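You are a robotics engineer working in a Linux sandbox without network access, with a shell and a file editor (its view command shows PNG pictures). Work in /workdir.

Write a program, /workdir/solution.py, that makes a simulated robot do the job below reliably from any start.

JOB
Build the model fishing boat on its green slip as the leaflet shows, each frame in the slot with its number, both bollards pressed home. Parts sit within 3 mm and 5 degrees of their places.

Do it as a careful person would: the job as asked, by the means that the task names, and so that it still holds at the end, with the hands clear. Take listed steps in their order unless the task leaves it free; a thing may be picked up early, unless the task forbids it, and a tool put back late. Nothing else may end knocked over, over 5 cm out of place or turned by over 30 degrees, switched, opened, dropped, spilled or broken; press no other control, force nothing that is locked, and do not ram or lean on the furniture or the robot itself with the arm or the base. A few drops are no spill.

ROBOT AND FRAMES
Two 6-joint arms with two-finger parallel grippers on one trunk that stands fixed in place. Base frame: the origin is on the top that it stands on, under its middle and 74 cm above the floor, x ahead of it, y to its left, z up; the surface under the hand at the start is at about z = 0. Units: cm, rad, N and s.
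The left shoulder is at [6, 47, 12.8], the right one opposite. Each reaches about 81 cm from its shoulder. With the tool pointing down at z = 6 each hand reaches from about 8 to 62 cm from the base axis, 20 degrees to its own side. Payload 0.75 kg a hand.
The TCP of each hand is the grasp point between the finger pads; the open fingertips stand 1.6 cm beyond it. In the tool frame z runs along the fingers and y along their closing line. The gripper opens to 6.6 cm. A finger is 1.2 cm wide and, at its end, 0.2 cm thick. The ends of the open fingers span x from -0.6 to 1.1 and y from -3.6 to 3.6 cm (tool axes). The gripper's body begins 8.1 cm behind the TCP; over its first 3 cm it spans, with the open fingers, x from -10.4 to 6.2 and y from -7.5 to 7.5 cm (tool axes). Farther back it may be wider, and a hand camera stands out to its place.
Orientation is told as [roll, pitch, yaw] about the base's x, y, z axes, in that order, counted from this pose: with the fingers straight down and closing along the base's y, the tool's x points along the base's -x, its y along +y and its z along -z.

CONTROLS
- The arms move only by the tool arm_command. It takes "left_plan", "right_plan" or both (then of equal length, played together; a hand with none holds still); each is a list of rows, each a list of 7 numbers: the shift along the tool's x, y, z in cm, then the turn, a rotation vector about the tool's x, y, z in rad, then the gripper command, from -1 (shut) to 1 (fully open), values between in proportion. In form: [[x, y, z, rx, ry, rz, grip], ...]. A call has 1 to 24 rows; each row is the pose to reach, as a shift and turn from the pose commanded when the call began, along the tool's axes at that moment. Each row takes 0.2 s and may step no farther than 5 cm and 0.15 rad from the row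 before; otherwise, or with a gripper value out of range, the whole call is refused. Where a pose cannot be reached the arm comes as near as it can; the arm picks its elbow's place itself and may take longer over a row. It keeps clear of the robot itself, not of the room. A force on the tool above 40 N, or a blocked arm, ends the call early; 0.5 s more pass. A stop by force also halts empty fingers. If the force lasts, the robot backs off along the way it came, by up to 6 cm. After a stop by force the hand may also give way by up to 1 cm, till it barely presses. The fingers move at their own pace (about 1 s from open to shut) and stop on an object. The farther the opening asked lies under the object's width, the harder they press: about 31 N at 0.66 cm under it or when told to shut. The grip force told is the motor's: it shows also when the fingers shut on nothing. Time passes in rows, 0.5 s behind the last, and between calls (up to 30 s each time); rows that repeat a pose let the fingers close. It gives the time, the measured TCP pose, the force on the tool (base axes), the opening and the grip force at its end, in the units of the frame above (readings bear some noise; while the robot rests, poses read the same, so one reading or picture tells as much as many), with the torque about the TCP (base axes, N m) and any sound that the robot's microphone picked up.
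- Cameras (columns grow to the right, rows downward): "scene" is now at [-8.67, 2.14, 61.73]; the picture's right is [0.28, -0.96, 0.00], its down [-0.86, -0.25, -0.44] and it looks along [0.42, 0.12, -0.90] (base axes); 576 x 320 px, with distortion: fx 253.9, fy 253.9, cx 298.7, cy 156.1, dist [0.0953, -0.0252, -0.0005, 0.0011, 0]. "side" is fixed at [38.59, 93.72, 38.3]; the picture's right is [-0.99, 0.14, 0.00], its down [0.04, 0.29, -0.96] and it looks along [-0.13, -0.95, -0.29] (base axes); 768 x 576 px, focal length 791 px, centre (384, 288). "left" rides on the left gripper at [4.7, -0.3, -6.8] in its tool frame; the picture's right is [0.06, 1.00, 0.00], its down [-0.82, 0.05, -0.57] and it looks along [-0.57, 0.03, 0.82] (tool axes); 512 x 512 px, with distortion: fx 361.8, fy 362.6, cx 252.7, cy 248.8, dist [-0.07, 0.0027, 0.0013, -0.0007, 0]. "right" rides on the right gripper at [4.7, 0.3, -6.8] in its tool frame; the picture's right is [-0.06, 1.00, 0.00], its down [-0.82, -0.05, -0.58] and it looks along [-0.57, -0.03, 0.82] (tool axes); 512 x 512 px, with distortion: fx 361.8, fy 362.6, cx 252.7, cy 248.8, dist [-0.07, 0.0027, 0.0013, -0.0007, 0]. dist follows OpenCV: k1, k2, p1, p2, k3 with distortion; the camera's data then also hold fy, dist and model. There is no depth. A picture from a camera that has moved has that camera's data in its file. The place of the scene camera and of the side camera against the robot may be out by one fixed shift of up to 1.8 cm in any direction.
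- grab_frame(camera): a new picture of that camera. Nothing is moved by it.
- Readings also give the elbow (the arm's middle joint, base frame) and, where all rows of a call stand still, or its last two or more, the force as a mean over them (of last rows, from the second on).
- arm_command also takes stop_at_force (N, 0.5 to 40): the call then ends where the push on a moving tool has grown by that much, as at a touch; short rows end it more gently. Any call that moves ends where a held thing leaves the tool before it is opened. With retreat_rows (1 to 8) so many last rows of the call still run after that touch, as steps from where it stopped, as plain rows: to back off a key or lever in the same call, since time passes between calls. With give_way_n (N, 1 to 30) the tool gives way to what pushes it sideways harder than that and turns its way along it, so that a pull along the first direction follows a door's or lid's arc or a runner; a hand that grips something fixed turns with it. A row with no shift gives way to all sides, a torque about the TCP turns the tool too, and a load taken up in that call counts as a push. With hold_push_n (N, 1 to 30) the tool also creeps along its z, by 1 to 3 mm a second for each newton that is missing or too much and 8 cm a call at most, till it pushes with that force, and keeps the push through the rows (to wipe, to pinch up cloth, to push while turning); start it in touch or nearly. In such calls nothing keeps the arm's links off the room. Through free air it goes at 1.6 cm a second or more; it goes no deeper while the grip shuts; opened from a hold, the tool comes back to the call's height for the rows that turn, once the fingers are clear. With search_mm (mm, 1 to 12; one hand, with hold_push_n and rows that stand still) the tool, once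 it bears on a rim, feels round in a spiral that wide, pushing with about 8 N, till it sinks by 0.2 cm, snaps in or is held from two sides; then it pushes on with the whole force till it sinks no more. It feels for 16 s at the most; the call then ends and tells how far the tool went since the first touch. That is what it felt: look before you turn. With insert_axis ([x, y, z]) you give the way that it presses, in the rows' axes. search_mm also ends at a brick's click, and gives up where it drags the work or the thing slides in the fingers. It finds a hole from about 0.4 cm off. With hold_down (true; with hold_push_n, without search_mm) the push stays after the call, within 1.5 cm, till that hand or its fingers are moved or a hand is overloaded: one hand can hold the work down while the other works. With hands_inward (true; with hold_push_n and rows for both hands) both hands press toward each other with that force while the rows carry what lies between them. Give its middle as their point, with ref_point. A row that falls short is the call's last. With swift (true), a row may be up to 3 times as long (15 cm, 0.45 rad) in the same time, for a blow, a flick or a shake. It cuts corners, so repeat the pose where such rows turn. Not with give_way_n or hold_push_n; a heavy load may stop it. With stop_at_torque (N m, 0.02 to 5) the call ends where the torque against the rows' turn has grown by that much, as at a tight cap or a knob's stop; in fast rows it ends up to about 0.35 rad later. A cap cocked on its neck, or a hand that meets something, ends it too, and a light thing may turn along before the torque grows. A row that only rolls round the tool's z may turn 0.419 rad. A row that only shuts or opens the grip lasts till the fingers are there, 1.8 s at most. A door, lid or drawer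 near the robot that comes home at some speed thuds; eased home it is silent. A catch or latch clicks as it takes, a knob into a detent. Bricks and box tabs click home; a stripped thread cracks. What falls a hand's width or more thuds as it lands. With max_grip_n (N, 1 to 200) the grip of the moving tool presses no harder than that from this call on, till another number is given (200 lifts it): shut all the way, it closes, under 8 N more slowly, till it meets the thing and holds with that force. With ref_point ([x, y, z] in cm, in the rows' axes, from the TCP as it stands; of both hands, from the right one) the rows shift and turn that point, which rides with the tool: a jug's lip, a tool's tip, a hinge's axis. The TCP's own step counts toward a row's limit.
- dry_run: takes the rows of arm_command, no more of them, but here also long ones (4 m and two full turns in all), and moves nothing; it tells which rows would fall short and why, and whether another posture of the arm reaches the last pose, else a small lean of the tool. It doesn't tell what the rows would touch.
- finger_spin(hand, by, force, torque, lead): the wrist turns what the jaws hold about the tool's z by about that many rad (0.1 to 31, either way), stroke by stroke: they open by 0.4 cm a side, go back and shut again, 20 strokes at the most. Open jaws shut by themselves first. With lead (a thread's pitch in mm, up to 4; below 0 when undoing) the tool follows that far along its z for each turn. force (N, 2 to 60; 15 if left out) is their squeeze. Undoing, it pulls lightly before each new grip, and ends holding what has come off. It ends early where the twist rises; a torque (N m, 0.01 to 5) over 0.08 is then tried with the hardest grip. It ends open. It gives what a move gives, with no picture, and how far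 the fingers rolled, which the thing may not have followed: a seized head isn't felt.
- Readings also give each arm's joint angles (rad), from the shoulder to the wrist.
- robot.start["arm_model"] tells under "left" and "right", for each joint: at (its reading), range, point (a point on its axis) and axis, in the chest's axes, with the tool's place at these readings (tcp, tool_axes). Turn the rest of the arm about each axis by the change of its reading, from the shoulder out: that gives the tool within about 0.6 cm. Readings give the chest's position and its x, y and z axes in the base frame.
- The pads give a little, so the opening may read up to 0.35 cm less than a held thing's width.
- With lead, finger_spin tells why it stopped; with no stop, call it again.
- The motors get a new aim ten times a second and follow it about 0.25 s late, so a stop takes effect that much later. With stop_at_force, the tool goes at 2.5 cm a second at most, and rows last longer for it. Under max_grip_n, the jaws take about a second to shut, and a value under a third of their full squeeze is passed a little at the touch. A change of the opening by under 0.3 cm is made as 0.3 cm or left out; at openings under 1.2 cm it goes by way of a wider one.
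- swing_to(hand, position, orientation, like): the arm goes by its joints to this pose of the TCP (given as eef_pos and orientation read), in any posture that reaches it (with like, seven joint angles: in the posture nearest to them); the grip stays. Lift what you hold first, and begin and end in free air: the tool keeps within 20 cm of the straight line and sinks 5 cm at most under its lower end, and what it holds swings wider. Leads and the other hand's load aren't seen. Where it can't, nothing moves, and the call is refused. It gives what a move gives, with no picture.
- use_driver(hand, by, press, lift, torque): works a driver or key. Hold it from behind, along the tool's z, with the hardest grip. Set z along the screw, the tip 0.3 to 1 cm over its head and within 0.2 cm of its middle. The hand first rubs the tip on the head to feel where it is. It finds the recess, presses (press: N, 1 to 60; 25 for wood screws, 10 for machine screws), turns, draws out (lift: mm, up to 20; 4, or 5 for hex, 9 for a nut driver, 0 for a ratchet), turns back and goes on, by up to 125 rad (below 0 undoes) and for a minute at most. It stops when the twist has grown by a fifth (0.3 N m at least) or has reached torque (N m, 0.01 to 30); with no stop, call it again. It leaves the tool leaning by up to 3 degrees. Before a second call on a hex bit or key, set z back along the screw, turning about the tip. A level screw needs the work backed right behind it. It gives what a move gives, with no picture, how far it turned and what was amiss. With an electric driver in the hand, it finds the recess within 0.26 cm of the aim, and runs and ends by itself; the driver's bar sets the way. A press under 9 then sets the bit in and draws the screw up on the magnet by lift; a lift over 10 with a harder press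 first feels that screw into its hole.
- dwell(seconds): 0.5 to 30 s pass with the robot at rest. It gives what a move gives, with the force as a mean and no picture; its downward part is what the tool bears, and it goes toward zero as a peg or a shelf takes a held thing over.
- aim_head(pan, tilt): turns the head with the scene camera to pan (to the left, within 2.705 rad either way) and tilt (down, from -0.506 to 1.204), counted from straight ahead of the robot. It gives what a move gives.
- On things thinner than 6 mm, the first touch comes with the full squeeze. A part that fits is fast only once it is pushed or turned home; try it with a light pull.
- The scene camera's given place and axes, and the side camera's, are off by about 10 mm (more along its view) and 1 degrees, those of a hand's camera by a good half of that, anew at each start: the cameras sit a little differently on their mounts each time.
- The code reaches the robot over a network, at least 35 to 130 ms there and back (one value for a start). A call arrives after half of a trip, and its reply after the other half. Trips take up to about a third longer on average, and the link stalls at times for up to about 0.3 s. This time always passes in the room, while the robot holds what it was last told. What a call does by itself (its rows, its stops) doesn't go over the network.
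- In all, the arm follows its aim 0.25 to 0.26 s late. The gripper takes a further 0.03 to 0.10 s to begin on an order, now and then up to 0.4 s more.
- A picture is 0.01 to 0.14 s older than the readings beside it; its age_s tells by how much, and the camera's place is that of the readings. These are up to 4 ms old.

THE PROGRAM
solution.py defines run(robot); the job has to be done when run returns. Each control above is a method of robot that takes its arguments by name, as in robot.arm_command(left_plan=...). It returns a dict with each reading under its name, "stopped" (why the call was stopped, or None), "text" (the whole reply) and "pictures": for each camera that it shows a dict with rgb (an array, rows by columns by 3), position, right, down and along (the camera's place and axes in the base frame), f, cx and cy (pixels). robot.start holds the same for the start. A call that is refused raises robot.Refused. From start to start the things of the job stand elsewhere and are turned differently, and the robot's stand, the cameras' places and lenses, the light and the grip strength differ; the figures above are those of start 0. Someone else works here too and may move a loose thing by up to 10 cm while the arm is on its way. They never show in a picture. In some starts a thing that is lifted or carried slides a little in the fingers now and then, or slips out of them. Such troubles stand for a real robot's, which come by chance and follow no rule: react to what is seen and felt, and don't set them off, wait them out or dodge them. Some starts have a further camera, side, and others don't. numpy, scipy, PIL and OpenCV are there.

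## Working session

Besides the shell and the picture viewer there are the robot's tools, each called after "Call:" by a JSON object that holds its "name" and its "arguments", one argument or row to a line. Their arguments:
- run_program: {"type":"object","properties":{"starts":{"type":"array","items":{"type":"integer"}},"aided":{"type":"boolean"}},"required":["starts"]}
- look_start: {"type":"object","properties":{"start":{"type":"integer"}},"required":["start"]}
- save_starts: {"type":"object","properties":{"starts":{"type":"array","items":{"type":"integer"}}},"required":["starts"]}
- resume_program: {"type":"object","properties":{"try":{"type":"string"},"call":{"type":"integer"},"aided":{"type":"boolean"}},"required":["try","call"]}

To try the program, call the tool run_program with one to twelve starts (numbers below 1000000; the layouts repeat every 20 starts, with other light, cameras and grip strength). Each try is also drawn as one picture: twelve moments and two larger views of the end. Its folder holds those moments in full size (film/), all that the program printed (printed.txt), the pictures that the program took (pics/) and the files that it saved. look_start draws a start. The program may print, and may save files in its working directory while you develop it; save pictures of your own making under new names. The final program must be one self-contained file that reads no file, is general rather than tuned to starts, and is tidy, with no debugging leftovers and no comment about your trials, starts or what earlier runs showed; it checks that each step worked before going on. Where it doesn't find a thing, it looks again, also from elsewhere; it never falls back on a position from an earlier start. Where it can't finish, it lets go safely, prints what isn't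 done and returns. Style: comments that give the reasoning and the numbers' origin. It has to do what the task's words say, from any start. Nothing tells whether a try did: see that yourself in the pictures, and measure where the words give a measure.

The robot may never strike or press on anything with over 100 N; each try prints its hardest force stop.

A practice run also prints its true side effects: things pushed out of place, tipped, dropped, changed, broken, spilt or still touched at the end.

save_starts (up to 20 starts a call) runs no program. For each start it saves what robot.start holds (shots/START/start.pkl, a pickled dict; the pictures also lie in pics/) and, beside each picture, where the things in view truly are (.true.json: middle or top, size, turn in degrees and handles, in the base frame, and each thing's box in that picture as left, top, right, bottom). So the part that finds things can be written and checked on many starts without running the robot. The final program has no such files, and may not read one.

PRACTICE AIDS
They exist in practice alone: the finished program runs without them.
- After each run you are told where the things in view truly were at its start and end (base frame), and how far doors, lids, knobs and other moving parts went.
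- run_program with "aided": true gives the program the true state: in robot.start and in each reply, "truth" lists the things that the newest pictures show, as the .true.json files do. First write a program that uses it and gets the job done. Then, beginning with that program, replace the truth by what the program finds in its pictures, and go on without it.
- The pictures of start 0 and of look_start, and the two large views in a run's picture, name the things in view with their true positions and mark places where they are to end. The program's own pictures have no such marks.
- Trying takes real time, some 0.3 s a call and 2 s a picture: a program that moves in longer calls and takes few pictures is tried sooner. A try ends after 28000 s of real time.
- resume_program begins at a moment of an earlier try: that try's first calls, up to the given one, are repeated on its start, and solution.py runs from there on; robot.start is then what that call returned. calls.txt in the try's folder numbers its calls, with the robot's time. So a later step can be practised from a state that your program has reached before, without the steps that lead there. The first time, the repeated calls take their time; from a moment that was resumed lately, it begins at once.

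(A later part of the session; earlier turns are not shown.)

```bash
cd /workdir && cat src/belief.py src/kit.py
```

```text
import copy
from scipy.linalg import block_diag
from sight import *
from kit import *

# ---- What the robot believes ----


def weigh(S, weight):
    """The weighted transpose of one body's edge samples, for least squares.

    Errors of shape and shading are shared by a body's edges, so no number of them says more than about 0.1 mm
    and 0.1 degrees."""
    W = S['twist'].T * weight
    floor = adjoint(pose(S['P'].mean(0))) * np.repeat((0.008, 0.0015), 3)
    return np.linalg.solve(np.eye(6) + W @ S['twist'] @ floor @ floor.T, W)


class Belief:
    """One Kalman filter over the robot's place, the errors of its arms and cameras, and the pose of every part.

    The tools truly lie several degrees from where they are read. Fixed joint offsets, sag under gravity and the
    camera's seat explain that to about 0.5 mm; the rest is play, which is forgotten as a joint moves."""

    PLAY = np.array([0.0015, 0.0015, 0.0015, 0.002, 0.002, 0.002])

    def __init__(self, stand, start):
        self.value, self.at, self.cov = {}, {}, np.zeros((0, 0))
        self.q, self.width, self.holder = {}, {}, {}
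        self.rng = np.random.default_rng(0)
        self.add('stand', stand, [1.5, 1.5, 0.1, 0.002, 0.002, 0.03])
        for hand in HANDS:
            self.q[hand], self.width[hand] = joints(start, hand), start[hand + '_width']
            mount = inv(fk(hand, self.q[hand])) @ Picture(start['pictures'][hand]).told
            self.add(hand + ' mount', mount, [0.3, 0.3, 0.6, 0.008, 0.008, 0.008])
            self.add(hand + ' offset', np.zeros(6), [0.015, 0.015, 0.02, 0.025, 0.03, 0.03])
            self.add(hand + ' sag', np.zeros(6), [1e-4, 0.01, 0.01, 0.01, 0.01, 1e-4])
            self.add(hand + ' play', np.zeros(6), self.PLAY)
            self.add(hand + ' jaws', np.zeros(2), [0.015, 0.015])

    def add(self, name, value, sigma):
        """Enters a quantity anew, unrelated to all others."""
        if name not in self.at:
            n = len(self.cov)
            self.at[name] = slice(n, n + len(sigma))
            self.cov = np.pad(self.cov, (0, len(sigma)))
        k = self.at[name]
        self.value[name] = value
        self.cov[k], self.cov[:, k] = 0, 0
        self.cov[k, k] = np.diag(np.square(sigma))

    def place(self, name, T, shift, turn):
        """Enters a part that lies loose at about T, to within a shift and a turn in the board's axes."""
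        self.holder[name] = 'board'
        self.add(name, T, np.full(6, 1e-4))
        self.loosen(name, shift, turn)

    def forget(self, name):
        for rider in [part for part, holder in self.holder.items() if holder == name]:
            self.hand_over(rider, 'board')
        self.holder.pop(name, None)

    def swap(self, one, two):
        """Two like parts trade names."""
        for table in (self.value, self.at, self.holder):
            table[one], table[two] = table[two], table[one]

    def loosen(self, name, shift, turn, frame=None):
        """A part may have shifted and turned by this much, in the given frame or else about its own middle."""
        T = self.pose(name)
        A = adjoint(inv(T) @ (pose(self.middle(name)) if frame is None else frame))
        L = A * np.r_[np.broadcast_to(shift, 3), np.broadcast_to(turn, 3)]
        self.cov[self.at[name], self.at[name]] += L @ L.T

    def slip(self, name, scale):
        """A held part may have slipped by about scale (cm), mainly along the pads."""
        pads = self.tool(self.holder[name]) @ pose(TIP)
        self.loosen(name, scale * np.array([1, 0.4, 1]), scale * np.array([0.2, 0.4, 0.2]), pads)

    def fade(self, name, keep, sigma):
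        k = self.at[name]
        keep = np.broadcast_to(keep, self.value[name].shape)
        self.value[name] = self.value[name] * keep
        self.cov[k] *= keep[:, None]
        self.cov[:, k] *= keep
        self.cov[k, k] += np.diag((1 - keep ** 2) * np.square(sigma))

    def copy(self):
        twin = copy.copy(self)
        for name in ('value', 'at', 'cov', 'q', 'width', 'holder'):
            setattr(twin, name, getattr(self, name).copy())
        return twin

    def read(self, hand, q, width=None):
        self.fade(hand + ' play', np.exp(-np.abs(q - self.q[hand]) / 0.03), self.PLAY)
        self.q[hand] = q
        if width is not None:
            self.fade(hand + ' jaws', np.exp(-abs(width - self.width[hand]) / 0.1), 0.015)
            self.width[hand] = width

    def hand_over(self, name, holder):
        """From now on the part rides with this holder: a hand, the board or another part."""
        T, before = self.pose(name), self.twist(name)
        self.holder[name], self.value[name] = holder, inv(self.pose(holder)) @ T
        F = np.eye(len(self.cov))
        F[self.at[name]] = adjoint(inv(T)) @ (before - self.twist(holder))
        self.cov = F @ self.cov @ F.T

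    def held(self, hand):
        return next((name for name, holder in self.holder.items() if holder == hand), None)

    # Poses in the board's frame

    @staticmethod
    def load(hand, q):
        """Gravity's torque on each joint, as a share of its greatest, for equal masses at elbow, wrist and hand."""
        frames, J = links(hand, q), joint_twists(hand, q)
        masses = ((2, frames[2][:3, 3]), (3, frames[3][:3, 3]), (6, apply(frames[6], (0, 0, -11))))
        torque = sum(-(J[2] + J[3] * p[1] - J[4] * p[0]) * (np.arange(6) < n) for n, p in masses)
        return torque / (1, 150, 70, 9, 9, 1)

    def error(self, hand, q):
        return self.value[hand + ' offset'] + self.value[hand + ' sag'] * self.load(hand, q) + self.value[hand + ' play']

    def angles(self, hand):
        return self.q[hand] + self.error(hand, self.q[hand])

    def tool(self, hand):
        return self.value['stand'] @ fk(hand, self.angles(hand))

    def camera(self, hand):
        return self.tool(hand) @ self.value[hand + ' mount']

    def pose(self, name):
        if name in self.holder:
            return self.pose(self.holder[name]) @ self.value[name]
        return self.tool(name) if name in HANDS else np.eye(4)

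    def middle(self, name):
        return apply(self.pose(name), MESHES[name].centre)

    def solve(self, hand, T):
        """The true joint angles that put the tool at T."""
        return ik(hand, inv(self.value['stand']) @ T)

    # How each pose moves with the filter's state, as a motion about the board's origin

    def tool_twist(self, hand):
        A = np.zeros((6, len(self.cov)))
        A[:, self.at['stand']] = adjoint(self.value['stand'])
        J = adjoint(self.value['stand']) @ joint_twists(hand, self.angles(hand))
        A[:, self.at[hand + ' offset']] = A[:, self.at[hand + ' play']] = J
        A[:, self.at[hand + ' sag']] = J * self.load(hand, self.q[hand])
        return A

    def twist(self, name):
        if name in self.holder:
            A = self.twist(self.holder[name])
            A[:, self.at[name]] = adjoint(self.pose(name))
            return A
        hand = name.split()[0]
        A = self.tool_twist(hand) if hand in HANDS else np.zeros((6, len(self.cov)))
        if name.endswith('camera'):
            A[:, self.at[hand + ' mount']] = adjoint(self.camera(hand))
        elif 'finger' in name:
            A[:3, self.at[hand + ' jaws'].start + name.endswith('-')] = self.tool(hand)[:3, 1]
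        return A

    def doubt(self, name, against='board', point=None):
        """Standard deviations of a part's place and turn against another body, in the board's axes."""
        point = self.middle(name) if point is None else point
        A = adjoint(pose(-np.asarray(point))) @ (self.twist(name) - self.twist(against))
        return np.sqrt(np.einsum('ij,jk,ik->i', A, self.cov, A).clip(0))

    def bodies(self, eye):
        out = [(name, MESHES[name], np.eye(4)) for name in ('table', 'leaflet', 'board')]
        out += [(name, MESHES[name], self.value['stand'] @ T) for name, T in STAND]
        out += [(name, MESHES[name], self.pose(name)) for name in self.holder]
        for hand in HANDS:
            frames = self.value['stand'] @ np.array(links(hand, self.angles(hand)))
            for k, side in enumerate('+-'):
                y = (0.5 - k) * self.width[hand] + self.value[hand + ' jaws'][k]
                out.append((f'{hand} finger {side}', MESHES['finger ' + side], frames[6] @ pose((0, y, 0))))
            if hand != eye:
                out += [('arm', mesh, frames[link] @ T) for link, mesh, T in ARM_MESHES]
        return out

    def shift(self, base, step):
        for name, k in self.at.items():
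            self.value[name] = base[name] @ nudge(step[k]) if base[name].ndim == 2 else base[name] + step[k]

    def tell(self, A, residual, sigma):
        """An ordinary measurement: A times the state's error was found to be residual, give or take sigma."""
        gain = self.cov @ A.T @ np.linalg.inv(A @ self.cov @ A.T + np.diag(np.square(sigma)))
        self.shift(dict(self.value), gain @ residual)
        self.cov = self.cov - gain @ A @ self.cov

    # Pictures

    def view(self, picture, hand):
        view = View(picture, self.camera(hand), self.bodies(hand))
        eye = self.twist(hand + ' camera')
        view.twists = np.array([self.twist(name) - eye for name in view.names])
        return view

    def foresee(self, picture, hand, q):
        """The belief as it would be after a picture from joint angles q that showed just what is expected."""
        twin = self.copy()
        twin.read(hand, q - self.error(hand, q))
        view = twin.view(picture, hand)
        S = view.sample(8)
        contrast = (np.abs(S['expect']).max(1) / 0.5).clip(0, 1) ** 2
        seen = np.flatnonzero(np.bincount(S['owner'], contrast, len(view.names)) > 3)
        if len(seen):
            M = block_diag(*(weigh(pick(S, mine), 0.5 * contrast[mine]) @ S['twist'][mine]
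                             for mine in S['owner'] == seen[:, None]))
            A = np.concatenate(view.twists[seen])
            AP = A @ twin.cov
            twin.cov -= AP.T @ np.linalg.solve(np.eye(len(M)) + M @ AP @ A.T, M @ AP)
        return twin

    def acquire(self, picture, hand):
        """Wide search: a step of the state that brings every doubtful body to within a pixel or two of its picture.

        First the hand's own fingers, which fix the camera's seat, then the board with all that is sure on it,
        which fixes the arm, then the other hand and each doubtful part by itself."""
        base, cov, step = dict(self.value), self.cov, np.zeros(len(self.cov))
        view = self.view(picture, hand)
        S = view.sample(8)
        parts = [name for name in view.names if name in self.holder]
        sure = [name for name in parts if self.holder[name] not in HANDS
                and (self.doubt(name) * np.repeat((1, MESHES[name].radius), 3)).max() < 0.25]
        groups = [[f'{hand} finger +', f'{hand} finger -'], ['board'] + sure]
        groups += [[name] for name in parts if name not in sure]
        groups += [[f'{other(hand)} finger +', f'{other(hand)} finger -']]
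        for group in groups:
            owners = [view.names.index(name) for name in group if name in view.names]
            mine = pick(S, np.isin(S['owner'], owners))
            if len(mine['P']) < 8:
                continue
            A = view.twists[owners[0]]
            size, ways = np.linalg.eigh(A @ cov @ A.T)
            spread = ways * np.sqrt(size.clip(1e-12))
            J = mine['twist'] @ spread / np.sqrt(len(mine['P']))
            if np.linalg.norm(J) < 1.8:
                continue
            u = search(picture, view.camera, lambda scale: view.sample_of(owners, scale), spread, self.rng)
            J = np.linalg.qr(J, mode='r')
            H, found = J @ np.linalg.solve(spread, A), J @ u
            gain = cov @ H.T @ np.linalg.inv(H @ cov @ H.T + 0.4 ** 2 * np.eye(len(H)))
            step, cov = step + gain @ found, cov - gain @ H @ cov
            self.shift(base, step)
            view = self.view(picture, hand)
            S = view.sample(8)
        self.value = base
        return step

    def see(self, picture, hand):
        """Takes a picture in. What it does not bear out is loosened and fitted again, and the better fit is kept."""
        for arm in HANDS:
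            self.fade(arm + ' play', 0.96, self.PLAY)
        prior = dict(self.value), self.cov.copy()
        support = self.fit(picture, hand)
        for scale in (1, 2.5):
            poor = [name for name, (share, count) in support.items() if share < 0.6 and count >= 15]
            if not poor:
                break
            best = self.value, self.cov, self.seen
            self.value, self.cov = dict(prior[0]), prior[1].copy()
            for name in poor:
                arm = next((h for h in HANDS if name.startswith(h)), hand)
                if self.holder.get(name) in HANDS:
                    self.slip(name, 0.2 * scale)
                elif name in self.holder:
                    self.loosen(name, 0.1 * scale, 0.025 * scale)
                elif name == 'board' or arm != hand:
                    k = self.at[arm + ' play']
                    self.cov[k, k] += np.diag((2 * scale * self.PLAY) ** 2)
            again = self.fit(picture, hand)
            gain = sum((again[name][0] - share) * count for name, (share, count) in support.items() if name in again)
            if gain > 0.1 * min(support[name][1] for name in poor) + 4:
                support = again
            else:
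                self.value, self.cov, self.seen = best
        # Pictures share their errors, so many of them must not add up to certainty.
        for name in support.keys() & self.holder.keys():
            self.loosen(name, 0.003, 0.0005)
        return support

    def fit(self, picture, hand):
        """Fits everything in view to the picture's edges.

        Returns, for each body in view, the share of its clear edges that the picture bears out, and their number."""
        step = self.acquire(picture, hand)
        base = dict(self.value)
        size, ways = np.linalg.eigh(self.cov)
        L = ways * np.sqrt(size.clip(1e-14))
        u = np.linalg.solve(L, step)
        for widths, least in (((3, 2.2, 1.6), 0), ((1.6, 1.2, 1, 1), 0.3)):
            self.shift(base, L @ u)
            view, origin = self.view(picture, hand), u
            S = view.sample(4)
            where, score = edge_profiles(picture, S, int(2.5 * widths[0] + 2))
            A, owner = view.twists @ L, S['owner']
            clear = (np.abs(S['expect']).max(1) > 0.25) | S['unknown']
            for width in widths:
                offset = (S['twist'] * (A @ (u - origin))[owner]).sum(1)
                found, weight = match(where, score, offset, width)
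                weight = weight / (1 + ((found - offset) / width) ** 2)
                H, g, support = np.eye(len(u)), np.zeros(len(u)), {}
                for k, name in enumerate(view.names):
                    mine = owner == k
                    if (mine & clear).sum() < 4:
                        continue
                    support[name] = ((weight[mine & clear] > 0.25).mean(), (mine & clear).sum())
                    if support[name][0] < least:
                        continue
                    J, W = S['twist'][mine], weigh(pick(S, mine), weight[mine] / (1.3 * width) ** 2)
                    H += A[k].T @ W @ J @ A[k]
                    g += A[k].T @ W @ (found[mine] + J @ A[k] @ origin)
                u = np.linalg.solve(H, g)
        self.shift(base, L @ u)
        self.cov = L @ np.linalg.solve(H, L.T)
        self.seen = S, found - offset, weight
        return support
from mesh import *

# ---- The kit ----
# All sizes were measured by fitting these shapes to hand-camera pictures of the kit (to about 0.02 cm).
# Places are in the board's frame: origin on the table under the slip's middle, x toward the leaflet, y aft.
# A part's origin is the middle of its underside, with its axes as it sits in the finished boat.

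BOARD_TOP, BLOCK_TOP, KEEL_HEIGHT, FRAME_HEIGHT, DECK_THICK = 0.9, 4.7, 5.8, 5.2, 0.4
FLATS = (((10.5, 0), (31.95, 83.95), BOARD_TOP), ((0, 0), (8.94, 35.92), 2.87))     # the board and the slip
TABS = ((-8.8, 2.0), (8.8, 3.0))                              # y and length
SLOT_Y = {n: -11.0 + 4.4 * (n - 1) for n in range(1, 7)}
RACK_ORDER = (1, 6, 4, 2, 5, 3)
NOTCH_X = 2.6
PAD_Y, SOCKET_Y = (-13.0, 14.0), {'tall mast': -9.2, 'short mast': 10.8}
PLINTH_Y, PEG_Y, COAMING_Y = 5.4, 0.2, -4.6
HOLDER_Y = {'tall mast': -22.5, 'short mast': -27.5, 'bollard 1': -32.5, 'bollard 2': -37.5}
MAST_LENGTH = {'tall mast': 12.5, 'short mast': 9.0}
# A frame's half width, and the power of the superellipse that its side follows from a flat foot up.
FRAME_SHAPE = {1: (2.69, 1.23), 2: (4.3, 1.7), 3: (5.1, 2.4), 4: (5.4, 3.2), 5: (4.9, 2.2), 6: (4.1, 1.5)}


def board_mesh():
    """The board with all that is fixed to it: the slip, its blocks, the racks and the holders."""
    m = Mesh()
    for (middle, size, top), bottom, paint in zip(FLATS, (0, BOARD_TOP), ('board', 'slip')):
        m.box(*middle, *size, bottom, top, paint)
    for y, length in TABS:
        m.socket(0, y, rect(2.2, length + 1.41), rect(0.54, length + 0.05), 2.87, BLOCK_TOP, 'block')
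    for side in (-1, 1):
        for y, length in TABS:
            m.box(23.3 + side * 0.64, y, 0.69, length + 1, BOARD_TOP, 2.3, 'board')
        for k in range(6):
            m.box(-2.5 + 5.2 * k + side * 0.648, 33.5, 0.69, 4.39, BOARD_TOP, 2.3, 'board')
        for y in (20.8, 24.4):
            m.box(12.5 + side * 6.5, y, 0.8, 1.6, BOARD_TOP, 1.8, 'board')
        m.box(13.7, side * 8.5, 5.0, 0.8, BOARD_TOP, 1.8, 'board')
        m.box(11.5, -24.5 + side, 2.4, 0.78, BOARD_TOP, 1.5, 'board')
        m.box(20.5, -34.5 + side * 1.6, 3.2, 0.78, BOARD_TOP, 1.5, 'board')
    for name, y in HOLDER_Y.items():
        half, hole, top = (0.99, 0.445, 2.7) if name in MAST_LENGTH else (0.89, 0.34, 1.7)
        m.socket(2, y, square(half), circle(hole), BOARD_TOP, top, 'board')
    return m


def keel_mesh():
    top = KEEL_HEIGHT
    side = [(14, 0), (14, 3.2), (17, 4.6), (17, 6.95), (16.85, 7.15), (15.95, 7.15), (15.8, 6.95), (15.8, top)]
    for y in sorted(SLOT_Y.values(), reverse=True):
        side += [(y + a, z) for a, z in mirrored([(0.41, top), (0.275, top - 0.2), (0.275, 3.2)])]
    side += [(-15.8, top), (-15.8, 6.95), (-15.95, 7.15), (-17.05, 7.15), (-17.2, 6.95), (-17.06, 6.0),
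             (-16.37, 3.33), (-14.7, 0.87), (-12.2, 0)]
    for y, length in TABS:
        side += [(y - a, z) for a, z in mirrored([(length / 2, 0), (length / 2, -1.6)])]
    m = Mesh().prism(side, 0, -0.25, 0.25, 'ply').lead_in(0, 0.9, 0.5, 26.2, 0, 'ply')
    for y, length in TABS:
        m.lead_in(0, y, 0.5, length, -1.6, 'ply')
    for n, y in SLOT_Y.items():
        m.prism(circle(0.63) + (y, 1.8), 0, -0.26, 0.26, f'dot {n}')
    return m


def frame_mesh(n):
    width, power = FRAME_SHAPE[n]
    top, foot = FRAME_HEIGHT, 0.9
    half = [(0.26, 2.6), (0.26, 0.2), (0.4, 0)]
    half += [(foot + (width - foot) * (1 - (1 - z / top) ** power) ** (1 / power), z)
             for z in (0, 0.1, 0.4, 0.9, 1.6, 2.4, 3.3, 4.2, top)]
    if n > 1:
        half += [(NOTCH_X + a, z) for a, z in mirrored([(0.54, top), (0.43, top - 0.2), (0.43, 4.37)])]
    m = Mesh().prism(mirrored(half), 1, -0.25, 0.25, 'ply')
    return m.prism(circle(0.64) + (0, 3.9), 1, -0.26, 0.26, f'dot {n}')


def deck_mesh():
    half = [(0.283, -15.77), (0.283, -16.8), (0.72, -16.8), (3.1, -11), (4.6, -6.6), (5.4, -2.2), (5.6, 2.2),
            (5.2, 6.6), (4.4, 11), (3.7, 14), (2.7, 16.8), (0.283, 16.8), (0.283, 15.77)]
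    z = DECK_THICK
    m = Mesh().prism(mirrored(half), 2, 0, z, 'deck')
    for y in PAD_Y:
        m.socket(0, y, square(0.795), circle(0.31), z, 1.2, 'redwood')
    for y in SOCKET_Y.values():
        m.socket(0, y, circle(0.795), circle(0.4), z, 1.8, 'redwood')
    m.stack(0, PLINTH_Y, [(rect(4.12, 5.32), z), (rect(4.12, 5.32), 0.9), (rect(3.76, 4.96), 1.1)], 'redwood')
    m.turned(0, PEG_Y, [(0.485, z), (0.485, 1.5), (0.35, 1.7)], 'redwood')
    return m.socket(0, COAMING_Y, rect(3.99, 4.39), rect(3.2, 3.6), z, 1.7, 'redwood')


def wheelhouse_mesh():
    m = Mesh().socket(0, 0, rect(4.8, 6), rect(4.19, 5.39), 0, 4.2, 'white')
    for side in (-1, 1):
        for y in (-1.7, 0, 1.7):
            m.prism(rect(1.19, 1.09) + (y, 3.05), 0, side * 2.39, side * 2.41, 'glass')
        for x in (-1, 1):
            m.prism(rect(1.49, 1.09) + (x, 3.05), 1, side * 2.99, side * 3.01, 'glass')
    return m


def lid_mesh(plate, plug, paint):
    levels = [(rect(*plug) - 0.15 * np.sign(rect(1, 1)), 0), (rect(*plug), 0.2), (rect(*plug), 0.8)]
    return Mesh().box(0, 0, *plate, 0.8, 1.2, paint).stack(0, 0, levels, 'spar')


def mast_mesh(length, tip):
    profile = [(0.27, 0), (0.39, 0.2), (0.39, 0.6 * length), (0.305, length - 1.58), (0.27, length - 0.1), (0.19, length)]
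    return Mesh().turned(0, 0, profile, ['spar', 'spar', 'spar', tip, tip])


def finger_mesh(side):
    """A finger in the tool's frame with the gripper shut; each section is z, then x and y of its corners."""
    sections = [(1.6, -0.21, 0.78, 0.78, 0, 0.13), (-2.47, -1.7, 1.72, 1.59, 0.404, 1.94),
                (-3.46, -2.08, 2.2, 1.95, 0.513, 2.24), (-4.7, -2.55, 2.66, 2.71, 0.639, 2.32),
                (-5.4, -1.61, 1.83, 1.83, 0.6, 2.33), (-7.0, -1.61, 1.83, 1.83, 0.6, 2.33)]
    m = Mesh().loft([[(back, side * inner, z), (front, side * inner, z), (corner, side * outer, z),
                      (back, side * outer, z)] for z, back, front, corner, inner, outer in sections], 'robot')
    return m.box(0.1, side * 3.0, 3.8, 2.4, -7.0, -4.4, 'unknown', sure=False)


# The rest of an arm as boxes: the link that carries each (6 is the tool), its middle, size and pitch.
ARM_BOXES = [(6, (0.1, 0, -8.2), (4.6, 14.2, 3.0), 0), (6, (-0.4, 0, -12.8), (5.0, 4.4, 6.4), 0),
             (6, (5.2, 0, -7.8), (1.6, 1.6, 1.6), -0.6), (6, (-7.7, 0, -11.4), (4.8, 4.8, 3.0), 0.44),
             (6, (-4.2, 0, -12.4), (3.4, 2.4, 2.4), 0), (4, (0.3, 0, 2.2), (6.6, 5.4, 8.0), 0),
             (3, (0, 0, -5.0), (4.4, 6.0, 12.0), 0), (2, (0, 0, 9.0), (5.0, 7.0, 24.0), 0),
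             (1, (0, 0, 15.0), (8.0, 9.0, 32.0), 0)]


def box_mesh(size, paint, sure=False):
    return Mesh().box(0, 0, size[0], size[1], -size[2] / 2, size[2] / 2, paint, sure=sure).done()


def make_meshes():
    meshes = {'board': board_mesh(), 'keel': keel_mesh(), 'deck': deck_mesh(), 'wheelhouse': wheelhouse_mesh(),
              'hatch': lid_mesh((4.38, 4.78), (3.15, 3.55), 'hatch'), 'roof': lid_mesh((5.4, 6.6), (4.14, 5.35), 'roof'),
              'funnel': Mesh().turned(0, 0, [(0.975, 0), (0.975, 4.62), (1, 4.63), (1, 5.7), (0.9, 5.8)],
                                      ['ochre', 'black', 'black', 'black']),
              'tall mast': mast_mesh(12.5, 'white'), 'short mast': mast_mesh(9.0, 'black'),
              'finger +': finger_mesh(1), 'finger -': finger_mesh(-1),
              'table': Mesh().box(9, -1.5, 84, 135, -1, 0, 'table', sure=False),
              'post': Mesh().turned(0, 0, [(7, 0), (7, 9), (3.5, 13), (3.5, 60)], 'unknown', sure=False),
              'foot': Mesh().turned(0, 0, [(10.5, 0), (10.5, 2), (7.5, 2.5), (7.5, 16)], 'unknown', sure=False),
              # The leaflet leans back by 30 degrees; its foot varies by 2 cm, so its edges are not used.
              'leaflet': Mesh().prism([(28.5, 0), (44.5, 28), (48, 0)], 1, -20, 21, 'unknown', sure=False)}
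    for n in SLOT_Y:
        meshes[f'frame {n}'] = frame_mesh(n)
    for n in (1, 2):
        meshes[f'stringer {n}'] = Mesh().box(0, 0, 0.8, 20.4, 0, 0.8, 'walnut')
        meshes[f'bollard {n}'] = Mesh().turned(0, 0, [(0.19, 0), (0.285, 0.18), (0.285, 0.69), (0.53, 0.69), (0.53, 1.8),
                                                      (0.67, 1.8), (0.67, 2.02), (0.5, 2.19)], 'black')
    return {name: mesh.done() for name, mesh in meshes.items()}


MESHES = make_meshes()
ARM_MESHES = [(link, box_mesh(size, 'robot'), pose(middle, rot(EY * pitch))) for link, middle, size, pitch in ARM_BOXES]

STAND = [('post', pose())] + [('foot', pose(SHOULDER[hand] * (1, 1, 0))) for hand in HANDS]     # in the base frame


def racked():
    """Where the board's racks, rests and holders keep the parts that have one."""
    across = rot(EZ * np.pi / 2)
    places = {'keel': pose((23.3, 0, 2.7)), 'deck': pose((13.7, 0, 1.8))}
    places.update({name: pose((2, HOLDER_Y[name], BOARD_TOP)) for name in MAST_LENGTH})
    places.update({f'frame {n}': pose((-2.5 + 5.2 * k, 33.5, BOARD_TOP), across) for k, n in enumerate(RACK_ORDER)})
    places.update({f'stringer {n}': pose((12.5, y, 1.8), across) for n, y in ((1, 20.8), (2, 24.4))})
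    return places
```

```bash
cd /workdir && cat src/scout.py src/grasp.py
```

```text
from grasp import *

# ---- Looking about ----

REST = np.array([0.0, -0.45, 1.75, 0.0, 1.6, 0.0])       # hand in front of its shoulder, high up, fingers down
BEYOND_BOW = np.array([4, -30])                          # where the parts without a rack are laid out
TALLEST = 8.0                                            # no part that lies loose reaches this high


def find_slip(picture):
    """The robot's base in the board's frame, from the green slip in a picture of the scene camera; or None."""
    step = 0.4
    x, y = np.meshgrid(np.arange(5, 60, step), np.arange(-50, 50, step), indexing='ij')
    Q = apply(inv(picture.told), np.stack([x, y, np.full_like(x, 2.87)], -1))
    red, green, blue = cv2.remap(picture.blurred(2), picture.project(Q).astype(np.float32), None, cv2.INTER_LINEAR).T
    mask = ((green > red + 0.03) & (green > blue + 0.02)).T.astype(np.uint8)
    count, labels, stats, _ = cv2.connectedComponentsWithStats(cv2.morphologyEx(mask, cv2.MORPH_CLOSE, np.ones((5, 5))))
    for k in 1 + np.argsort(-stats[1:, cv2.CC_STAT_AREA])[:3]:
        centre, size, angle = cv2.minAreaRect(np.float32([x[labels == k], y[labels == k]]).T)
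        if abs(max(size) - 36) < 4 and abs(min(size) - 9.5) < 3:
            yaw = np.radians(angle + 90 * (size[0] > size[1]))
            return inv(pose((*centre, 0), rot(EZ * ((yaw + np.pi / 2) % np.pi - np.pi / 2))))
    return None


def borne_out(support, name, share=0.5):
    """Whether a picture showed enough of a body's edges, and showed them where they are believed to be."""
    return name in support and support[name][0] > share and support[name][1] >= 10


def belied(support, name):
    """Whether a picture should have shown a body clearly, and did not."""
    return name in support and support[name][0] < 0.4 and support[name][1] >= 20


class Scout:
    """Moves the hands about the table and keeps the belief true with their cameras."""

    def __init__(self, robot):
        self.robot = robot
        self.belief = Belief(np.eye(4), robot.start)
        self.arms = {hand: Arm(robot, self.belief, hand) for hand in HANDS}
        self.lens = {hand: Picture(robot.start['pictures'][hand]) for hand in HANDS}

    def room(self, hand, without=(), partner=None):
        """What this hand has to keep clear of; partner are the other arm's joint angles, if not the present ones."""
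        b = self.belief
        parts = [(name, b.pose(name)) for name, holder in b.holder.items() if holder != hand and name not in without]
        partner = [b.angles(other(hand))] if partner is None else partner
        return Room(b, hand, parts, [(q, b.width[other(hand)]) for q in partner])

    def load(self, hand):
        name = self.belief.held(hand)
        return name and (name, self.belief.value[name])

    def travel(self, hand, q):
        b = self.belief
        corners = self.room(hand).route(b.angles(hand), q, b.width[hand], self.load(hand))
        if corners is None:
            raise Trouble(f'the {hand} arm has no free way')
        way = np.concatenate([between(a, c, 0.5)[1:] for a, c in zip(corners, corners[1:])])
        self.arms[hand].follow(way, 2.0 if b.held(hand) else 3.0)

    def rest(self, hand):
        if np.linalg.norm((self.belief.q[hand] - REST) * LEVER) > 5:
            self.travel(hand, REST)

    def free_hand(self, point):
        """The hand that is to look at a point, with its fingers out of the picture and the other arm out of its way."""
        b = self.belief
        hand = min(HANDS, key=lambda h: (bool(b.held(h)), np.linalg.norm(apply(b.value['stand'], SHOULDER[h]) - point)))
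        if np.linalg.norm(b.tool(other(hand))[:2, 3] - point[:2]) < 35 and not b.held(other(hand)):
            self.rest(other(hand))
        self.arms[hand].jaws(WIDEST)
        return hand

    def shoot(self, hand):
        self.lens[hand] = Picture(self.robot.grab_frame(camera=hand)['pictures'][hand])
        return self.belief.see(self.lens[hand], hand)

    def look(self, hand, needed=()):
        """Takes a picture in, and tells how well it bears out each body.

        A fit that belies the board, or misses one of the needed bodies, would spoil the calibration and is dropped."""
        b = self.belief
        before = dict(b.value), b.cov.copy()
        support = self.shoot(hand)
        if belied(support, 'board') and support['board'][1] > 80 or not all(borne_out(support, n, 0.65) for n in needed):
            debug('   picture dropped')
            b.value, b.cov = before
            return {}
        return support

    # Choosing where to look from

    def vantages(self, hand, points, distances, dips, partner=None):
        """Joint angles, clear of everything, that aim the camera from some random side at one of the points each."""
        b, rng, n = self.belief, self.belief.rng, len(points)
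        turn, dip = rng.uniform(-np.pi, np.pi, n), np.radians(rng.uniform(*dips, n))
        sight = np.column_stack([np.cos(turn) * np.cos(dip), np.sin(turn) * np.cos(dip), -np.sin(dip)])
        cameras = np.tile(np.eye(4), (n, 1, 1))
        cameras[:, :3, 3] = points - sight * rng.uniform(*distances, (n, 1))
        # Any roll will do. The picture's upper half is free of the fingers, so the point is put a little above the middle.
        facing = Rot.from_euler('ZYZ', np.column_stack([turn, np.pi / 2 + dip, rng.uniform(-np.pi, np.pi, n)]))
        cameras[:, :3, :3] = (facing * Rot.from_rotvec(rng.uniform(-0.35, -0.05, (n, 1)) * EX)).as_matrix()
        tools = cameras @ inv(b.value[hand + ' mount'])
        if len(b.holder) < len(JOINTS):
            tools = tools[(apply(tools, ARM_BALLS[6][:, :3])[..., 2].min(1) > TALLEST + 3) & (tools[:, 2, 3] > TALLEST + 2)]
        q = b.solve(hand, tools)
        q = q[slack(q - b.value[hand + ' offset']) > 0.1][:2500]
        q = q[self.room(hand, partner=partner).clearance(q, WIDEST, self.load(hand), 2.5) > 2.4]
        if len(q) < 8 and distances[1] < 45:
            return self.vantages(hand, points, (distances[0], distances[1] + 6), (dips[0], min(dips[1] + 8, 90)), partner)
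        if not len(q):
            raise Trouble(f'the {hand} hand has no place to look from')
        return q[:300]

    def viewpoint(self, hand, point, doubt, belief=None, distances=(13, 24), dips=(8, 70), partner=None):
        """Joint angles from which a picture aimed at a point leaves the least doubt."""
        b, rng = belief or self.belief, self.belief.rng
        q = self.vantages(hand, np.tile(point, (12000, 1)), distances, dips, partner)
        effort = np.linalg.norm((q - b.angles(hand)) * LEVER, axis=1)
        tried = np.argsort(effort * rng.uniform(0.3, 1, len(q)))[:30]
        return q[min(tried, key=lambda k: doubt(b.foresee(self.lens[hand], hand, q[k])) * (1 + effort[k] / 300))]

    def inspect(self, name, hand=None, distances=(15, 26), dips=(20, 80), needed=()):
        """Looks at a part from where a picture would tell most about it, even if it has shifted a little."""
        b = self.belief
        hand = hand or self.free_hand(b.middle(name))
        weights = np.r_[1, 1, 0.5, np.full(2, MESHES[name].radius / 2), MESHES[name].radius / 2 * (not is_round(name))]

        def doubt(seen):
            A = adjoint(inv(b.pose(name) @ pose(MESHES[name].centre))) @ seen.twist(name) * weights[:, None]
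            return np.sqrt(np.trace(A @ seen.cov @ A.T))

        later = b.copy()
        later.loosen(name, 0.03, 0.01)
        self.travel(hand, self.viewpoint(hand, b.middle(name), doubt, later, distances, dips))
        return self.look(hand, needed)

    # Finding

    def begin(self):
        """Finds the board, fixes each camera's seat and arm by a first picture of it, and finds all parts."""
        b = self.belief
        for arm in self.arms.values():
            arm.swing(REST)
        for pan, tilt in ((0, 1.05), (0, 0.85), (0.35, 1.0), (-0.35, 1.0)):
            self.robot.aim_head(pan=pan, tilt=tilt)
            stand = find_slip(Picture(self.robot.grab_frame(camera='scene')['pictures']['scene']))
            if stand is not None:
                break
        else:
            raise Trouble('the green slip is not to be seen')
        b.value['stand'] = stand
        for name, T in racked().items():
            b.place(name, T, (0.1, 0.1, 0.01), 0.015)
        seen = []
        for hand, names in (('left', ('frame 4', 'keel', 'stringer 1')), ('right', ('tall mast', 'keel'))):
            needed = ('board', f'{hand} finger +', f'{hand} finger -')
            if not any(self.inspect('deck', hand, (30, 36), (50, 90), needed) for _ in range(6)):
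                raise Trouble(f'the {hand} camera does not show the board')
            seen += [self.inspect(name, hand, (20, 28)) for name in names]
            if hand == 'left':
                self.rest(hand)
        self.seek([name for name in JOINTS if name not in b.holder], BEYOND_BOW, 17)
        if {'bollard 1', 'bollard 2'} <= b.holder.keys() and b.middle('bollard 1')[1] > b.middle('bollard 2')[1]:
            b.swap('bollard 1', 'bollard 2')
        for name in racked():
            if not any(borne_out(support, name, 0.6) for support in seen):
                self.check(name)

    def check(self, name):
        """Looks whether a part is where it is believed to be, and seeks it if it is not."""
        b = self.belief
        T = b.pose(name)
        b.loosen(name, 0.15, 0.04)
        if not borne_out(self.inspect(name), name, 0.55) and not self.confirm(name, T, 1.5):
            self.seek([name], apply(T, MESHES[name].centre), 8)

    def confirm(self, name, T, shift=0.3):
        """Whether the part is at about T: it is sought anew in a close picture, and must then show in a second one."""
        b = self.belief
        b.forget(name)
        b.place(name, T, (shift, shift, 0.5), 0.2)
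        point, far = b.middle(name), max(17, 1.7 * MESHES[name].radius)
        hand = self.free_hand(point)
        try:
            # From straight above, a part that is upside down may look the same.
            self.travel(hand, self.viewpoint(hand, point, lambda seen: np.linalg.norm(seen.doubt(name)), None,
                                             (far, far + 9), (45, 70)))
        finally:
            b.forget(name)
        self.look(hand)
        for merit, T in Ground(b, self.lens[hand], hand).find(name, [(T, shift)])[:2]:
            if merit > 0.25 and np.linalg.norm(apply(T, MESHES[name].centre) - point) < 3 + 4 * shift:
                b.place(name, T, 0.2, 0.1)
                b.fit(self.lens[hand], hand)
                if borne_out(self.inspect(name, hand, (far - 3, far + 9)), name, 0.55):
                    debug('found', name, round(merit, 2), b.middle(name).round(1), b.pose(name)[2, :3].round(2))
                    return True
                b.forget(name)
        debug('refuted', name, point.round(1))
        return False

    def overlook(self, odds):
        """Looks down on as much as can be of the likely places; their odds fall where it has seen the ground."""
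        b, rng = self.belief, self.belief.rng
        points = PLACES[rng.choice(len(PLACES), 3000, p=odds ** 2 / (odds ** 2).sum())]
        hand = self.free_hand(points[0])
        lens = self.lens[hand]
        fingers = View(lens, b.camera(hand), [body for body in b.bodies(hand) if body[0].startswith(hand)])
        free = np.uint8(faces(fingers) < 0)

        def covered(camera, mask):
            """The places that lie near enough, and well inside the free part of a picture."""
            Q = apply(inv(camera), PLACES)
            mask = cv2.erode(mask, np.ones((13, 13)), borderValue=0)
            inside = cv2.remap(mask, np.float32(lens.project(Q) / 4)[None], None, cv2.INTER_NEAREST)[0]
            return (inside > 0) & (Q[:, 2] > 0) & (np.linalg.norm(Q, axis=1) < 1.35 * camera[2, 3])

        def worth(q):
            camera = b.value['stand'] @ fk(hand, q) @ b.value[hand + ' mount']
            return odds[covered(camera, free)].sum() / (1 + np.linalg.norm((q - b.angles(hand)) * LEVER) / 400)

        self.travel(hand, max(self.vantages(hand, points, (28, 36), (58, 90)), key=worth))
        self.look(hand)
        ground = Ground(b, self.lens[hand], hand)
        odds[covered(ground.camera, free)] *= 0.5
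        odds[covered(ground.camera, np.ascontiguousarray(ground.colours.bare[2::4, 2::4]))] *= 0.4
        return ground

    def seek(self, names, near, spread):
        """Looks over the table, from this place outward, till the parts are found."""
        b, refuted = self.belief, []
        odds = np.exp(-0.5 * (np.linalg.norm(PLACES[:, :2] - near[:2], axis=1) / spread) ** 3) + 0.002
        for _ in range(30):
            missing = [name for name in names if name not in b.holder]
            if not missing:
                return
            ground = self.overlook(odds)
            sightings = [(merit, name, T) for name in missing for merit, T in ground.find(name)
                         if merit > (0.15 if kind(name) == 'bollard' else 0.3)]
            # The large parts come first, since a bit of one of them may look like a small one.
            for merit, name, T in sorted(sightings, key=lambda one: (kind(one[1]) == 'bollard', -one[0])):
                middle, eye = apply(T, MESHES[name].centre), ground.camera[:3, 3]
                taken = [apply(b.pose(part), cloud(MESHES[part], COARSE)) for part in missing if part in b.holder]
                taken += [place[None] for what, place, best in refuted if what == kind(name) and merit < best + 0.1]
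                if name in b.holder or any(np.linalg.norm(np.cross(P - eye, unit(middle - eye)), axis=1).min() < 0.8 for P in taken):
                    continue
                if not self.confirm(name, T):
                    refuted.append((kind(name), middle, merit))
        debug('not found', missing)
from scipy.spatial.distance import cdist
from arm import *

# ---- Where the parts go, and how they can be held ----

FRAMES = [f'frame {n}' for n in SLOT_Y]
DECK_TOP = (0, 0, DECK_THICK)
# Each part in the leaflet's order: what it sits on, its place there, and at what heights above that it has to slip in.
# A frame's own slot goes over the keel first, and halfway down it enters the keel's slot.
JOINTS = {'keel': ('board', (0, 0, BLOCK_TOP + 0.2), (1.6,)),
          **{f'frame {n}': ('keel', (0, y, KEEL_HEIGHT - FRAME_HEIGHT), (5.2, 2.6)) for n, y in SLOT_Y.items()},
          'stringer 1': ('keel', (-NOTCH_X, 2.2, KEEL_HEIGHT - 0.82), (0.82,)),
          'stringer 2': ('keel', (NOTCH_X, 2.2, KEEL_HEIGHT - 0.82), (0.82,)),
          'deck': ('keel', (0, 0, KEEL_HEIGHT), (1.35,)),
          'wheelhouse': ('deck', (0, PLINTH_Y, DECK_THICK), (0.7,)),
          'hatch': ('deck', (0, COAMING_Y, 0.9), (0.8,)),
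          'funnel': ('deck', (0, PEG_Y, DECK_THICK), (1.3,)),
          'roof': ('wheelhouse', (0, 0, 3.4), (0.8,)),
          **{f'bollard {n}': ('deck', (0, y, 0.51), (0.69,)) for n, y in enumerate(PAD_Y, 1)},
          **{name: ('deck', (0, y, DECK_THICK), (1.4,)) for name, y in SOCKET_Y.items()}}
AROUND = np.arange(24) * np.pi / 12


def turns(name):
    """The turns about its upright that leave a part the same."""
    angles = AROUND if is_round(name) else (0,) if name in ('keel', 'deck') else (0, np.pi)
    return np.array([pose(R=rot(EZ * angle)) for angle in angles])


def pinches(name):
    """Where a part can be pinched: the point, the closing line, the width, how far the tips go past it, a cost.

    The costly ones are for a part that lies flat, upside down or hemmed in."""
    if name == 'keel':
        return [((0, y, 3.9), EX, 0.5, 0, abs(y) / 4) for y in (-4.4, 0, 4.4)] + [((0, 0, 2.8), EZ, 5.9, 0, 3)]
    if kind(name) == 'frame':
        return [((x, 0, 3.8), EY, 0.5, 0, 0) for x in (-1.4, 1.4)] + [((x, 0, 2.6), EZ, 5.2, 0, 3) for x in (-0.65, 0.65)]
    if kind(name) == 'stringer':
        return [((0, y, 0.3), EX, 0.8, 0, abs(y) / 4) for y in (-2.2, 0, 2.2)]
    if name == 'deck':
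        return [((0, COAMING_Y, 1.0), EY, 4.39, 0, 0), ((0, COAMING_Y, 1.0), EX, 3.99, 0, 2)]
    if name == 'wheelhouse':
        return [((0, 0, 2.6), EX, 4.8, 0, 0), ((0, 0, 2.1), EY, 6.0, -0.6, 3)]
    if name == 'roof':
        return [((0, 0, 1.0), EX, 5.4, 0.4, 0), ((0, 0, 0.5), EX, 4.12, 0, 3)]
    if name == 'hatch':
        return [((0, 0, 1.0), EX, 4.4, 0.4, 0), ((0, 0, 1.0), EY, 4.8, 0.4, 0), ((0, 0, 0.5), EX, 3.12, 0, 3)]
    ways = {'funnel': [(3.0, 1.95, 0.6, 0.2), (3.8, 1.95, 0.6, 0), (4.8, 1.95, 0.6, 0.2), (1.2, 1.95, 0.6, 2)],
            'bollard': [(1.9, 1.34, 0.38, 0), (1.9, 1.34, 0.22, 0.7)],
            'mast': [(3.5, 0.78, 0.7, 0.4), (5.2, 0.78, 0.7, 0), (7.2, 0.7, 0.7, 0.6), (4.5, 0.78, 0.1, 2)]}[kind(name)]
    return ([((0, 0, height), rot(EZ * angle) @ EX, *way) for height, *way in ways for angle in AROUND[:12]]
            + [((0, 0, 1.1), EZ, 2.19, 0.25, 3)] * (kind(name) == 'bollard'))


BACK = pose((0, 0, -3.0))           # the fingers come in along their length from this far
SPARE = 1.2                         # and are open this much wider than the part


@lru_cache(maxsize=None)
def grasps(name):
    """All ways to hold a part: the tool's poses in its frame, the widths and the costs."""
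    rows = []
    tree = cKDTree(cloud(MESHES[name], FINE))
    for point, closing, width, depth, cost in pinches(name):
        across = np.cross(closing, EX) if abs(closing[2]) > 0.5 else -EZ
        R = [axes(rot(closing * angle) @ across, sense * closing) for angle in AROUND for sense in (1, -1)]
        G = np.array([pose(point + r @ (EZ * depth - TIP), r) for r in R])
        balls = np.vstack([jaw_balls(width + 0.5), jaw_balls(width + 0.5) - (0, 0, 1.5, 0), ARM_BALLS[6]])
        clear = (tree.query(apply(G, balls[:, :3]), distance_upper_bound=4)[0] - balls[:, 3]).min(1) > 0
        rows += [(g, width, cost) for g in G[clear]]
    return tuple(np.array(column) for column in zip(*rows))


def twins(name):
    """For each grasp of a round part, the first one that is the same but for a turn about the part's axis."""
    _, first, back = np.unique(grasps(name)[0][:, 2].round(2) + 0.0, axis=0, return_index=True, return_inverse=True)
    return first[back]


def ease(belief, room, tools, widths, rise):
    """A cost for each of many poses in which the tool takes or leaves a part; infinite where it cannot.

    The open fingers must come in from behind, and the shut ones must be able to go up by rise."""
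    hand = room.hand
    q = belief.solve(hand, np.stack([tools, tools @ BACK, pose(rise) @ tools, tools @ pose(BACK[:3, 3] / 2)], 1))
    free = slack(q - belief.value[hand + ' offset']).min(1)
    cost = np.full(len(tools), np.inf)
    sensible = (free > 0.04) & (np.ptp(q, axis=1).max(1) < 0.7) & (tools[:, 2, 2] < 0.3)
    for width in np.unique(widths):
        k = np.flatnonzero((widths == width) & sensible)
        if len(k):
            room_left = room.clearance(q[k], min(width + SPARE, WIDEST)).min(1)
            cost[k] = np.where(room_left > 0.1, 0.15 / room_left.clip(0.1) + 0.1 / free[k], np.inf)
    return cost + 0.5 * np.arccos(-tools[:, 2, 2].clip(-1, 1)) ** 2


def hand_balls(opening):
    return np.vstack([jaw_balls(opening), ARM_BALLS[6], ARM_BALLS[4] - (0, 0, HAND, 0)])


def crowding(giver, width, takers, widths):
    """A cost for each of many second hands on a part that one hand holds; infinite where they come too close."""
    mine = hand_balls(width + SPARE)
    centres = apply(giver, mine[:, :3])
    apart = np.zeros(len(takers))
    for k, (G, other_width) in enumerate(zip(takers, widths)):
        theirs = hand_balls(other_width + SPARE)
        apart[k] = (cdist(centres, apply(G, theirs[:, :3])) - mine[:, 3:] - theirs[:, 3]).min()
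    # The arms come from opposite sides, so the tools should make a wide angle.
    return np.where(apart > 0.8, 1 / apart.clip(0.8) + 2 * (takers[:, :3, 2] @ giver[:3, 2]).clip(0), np.inf)
```

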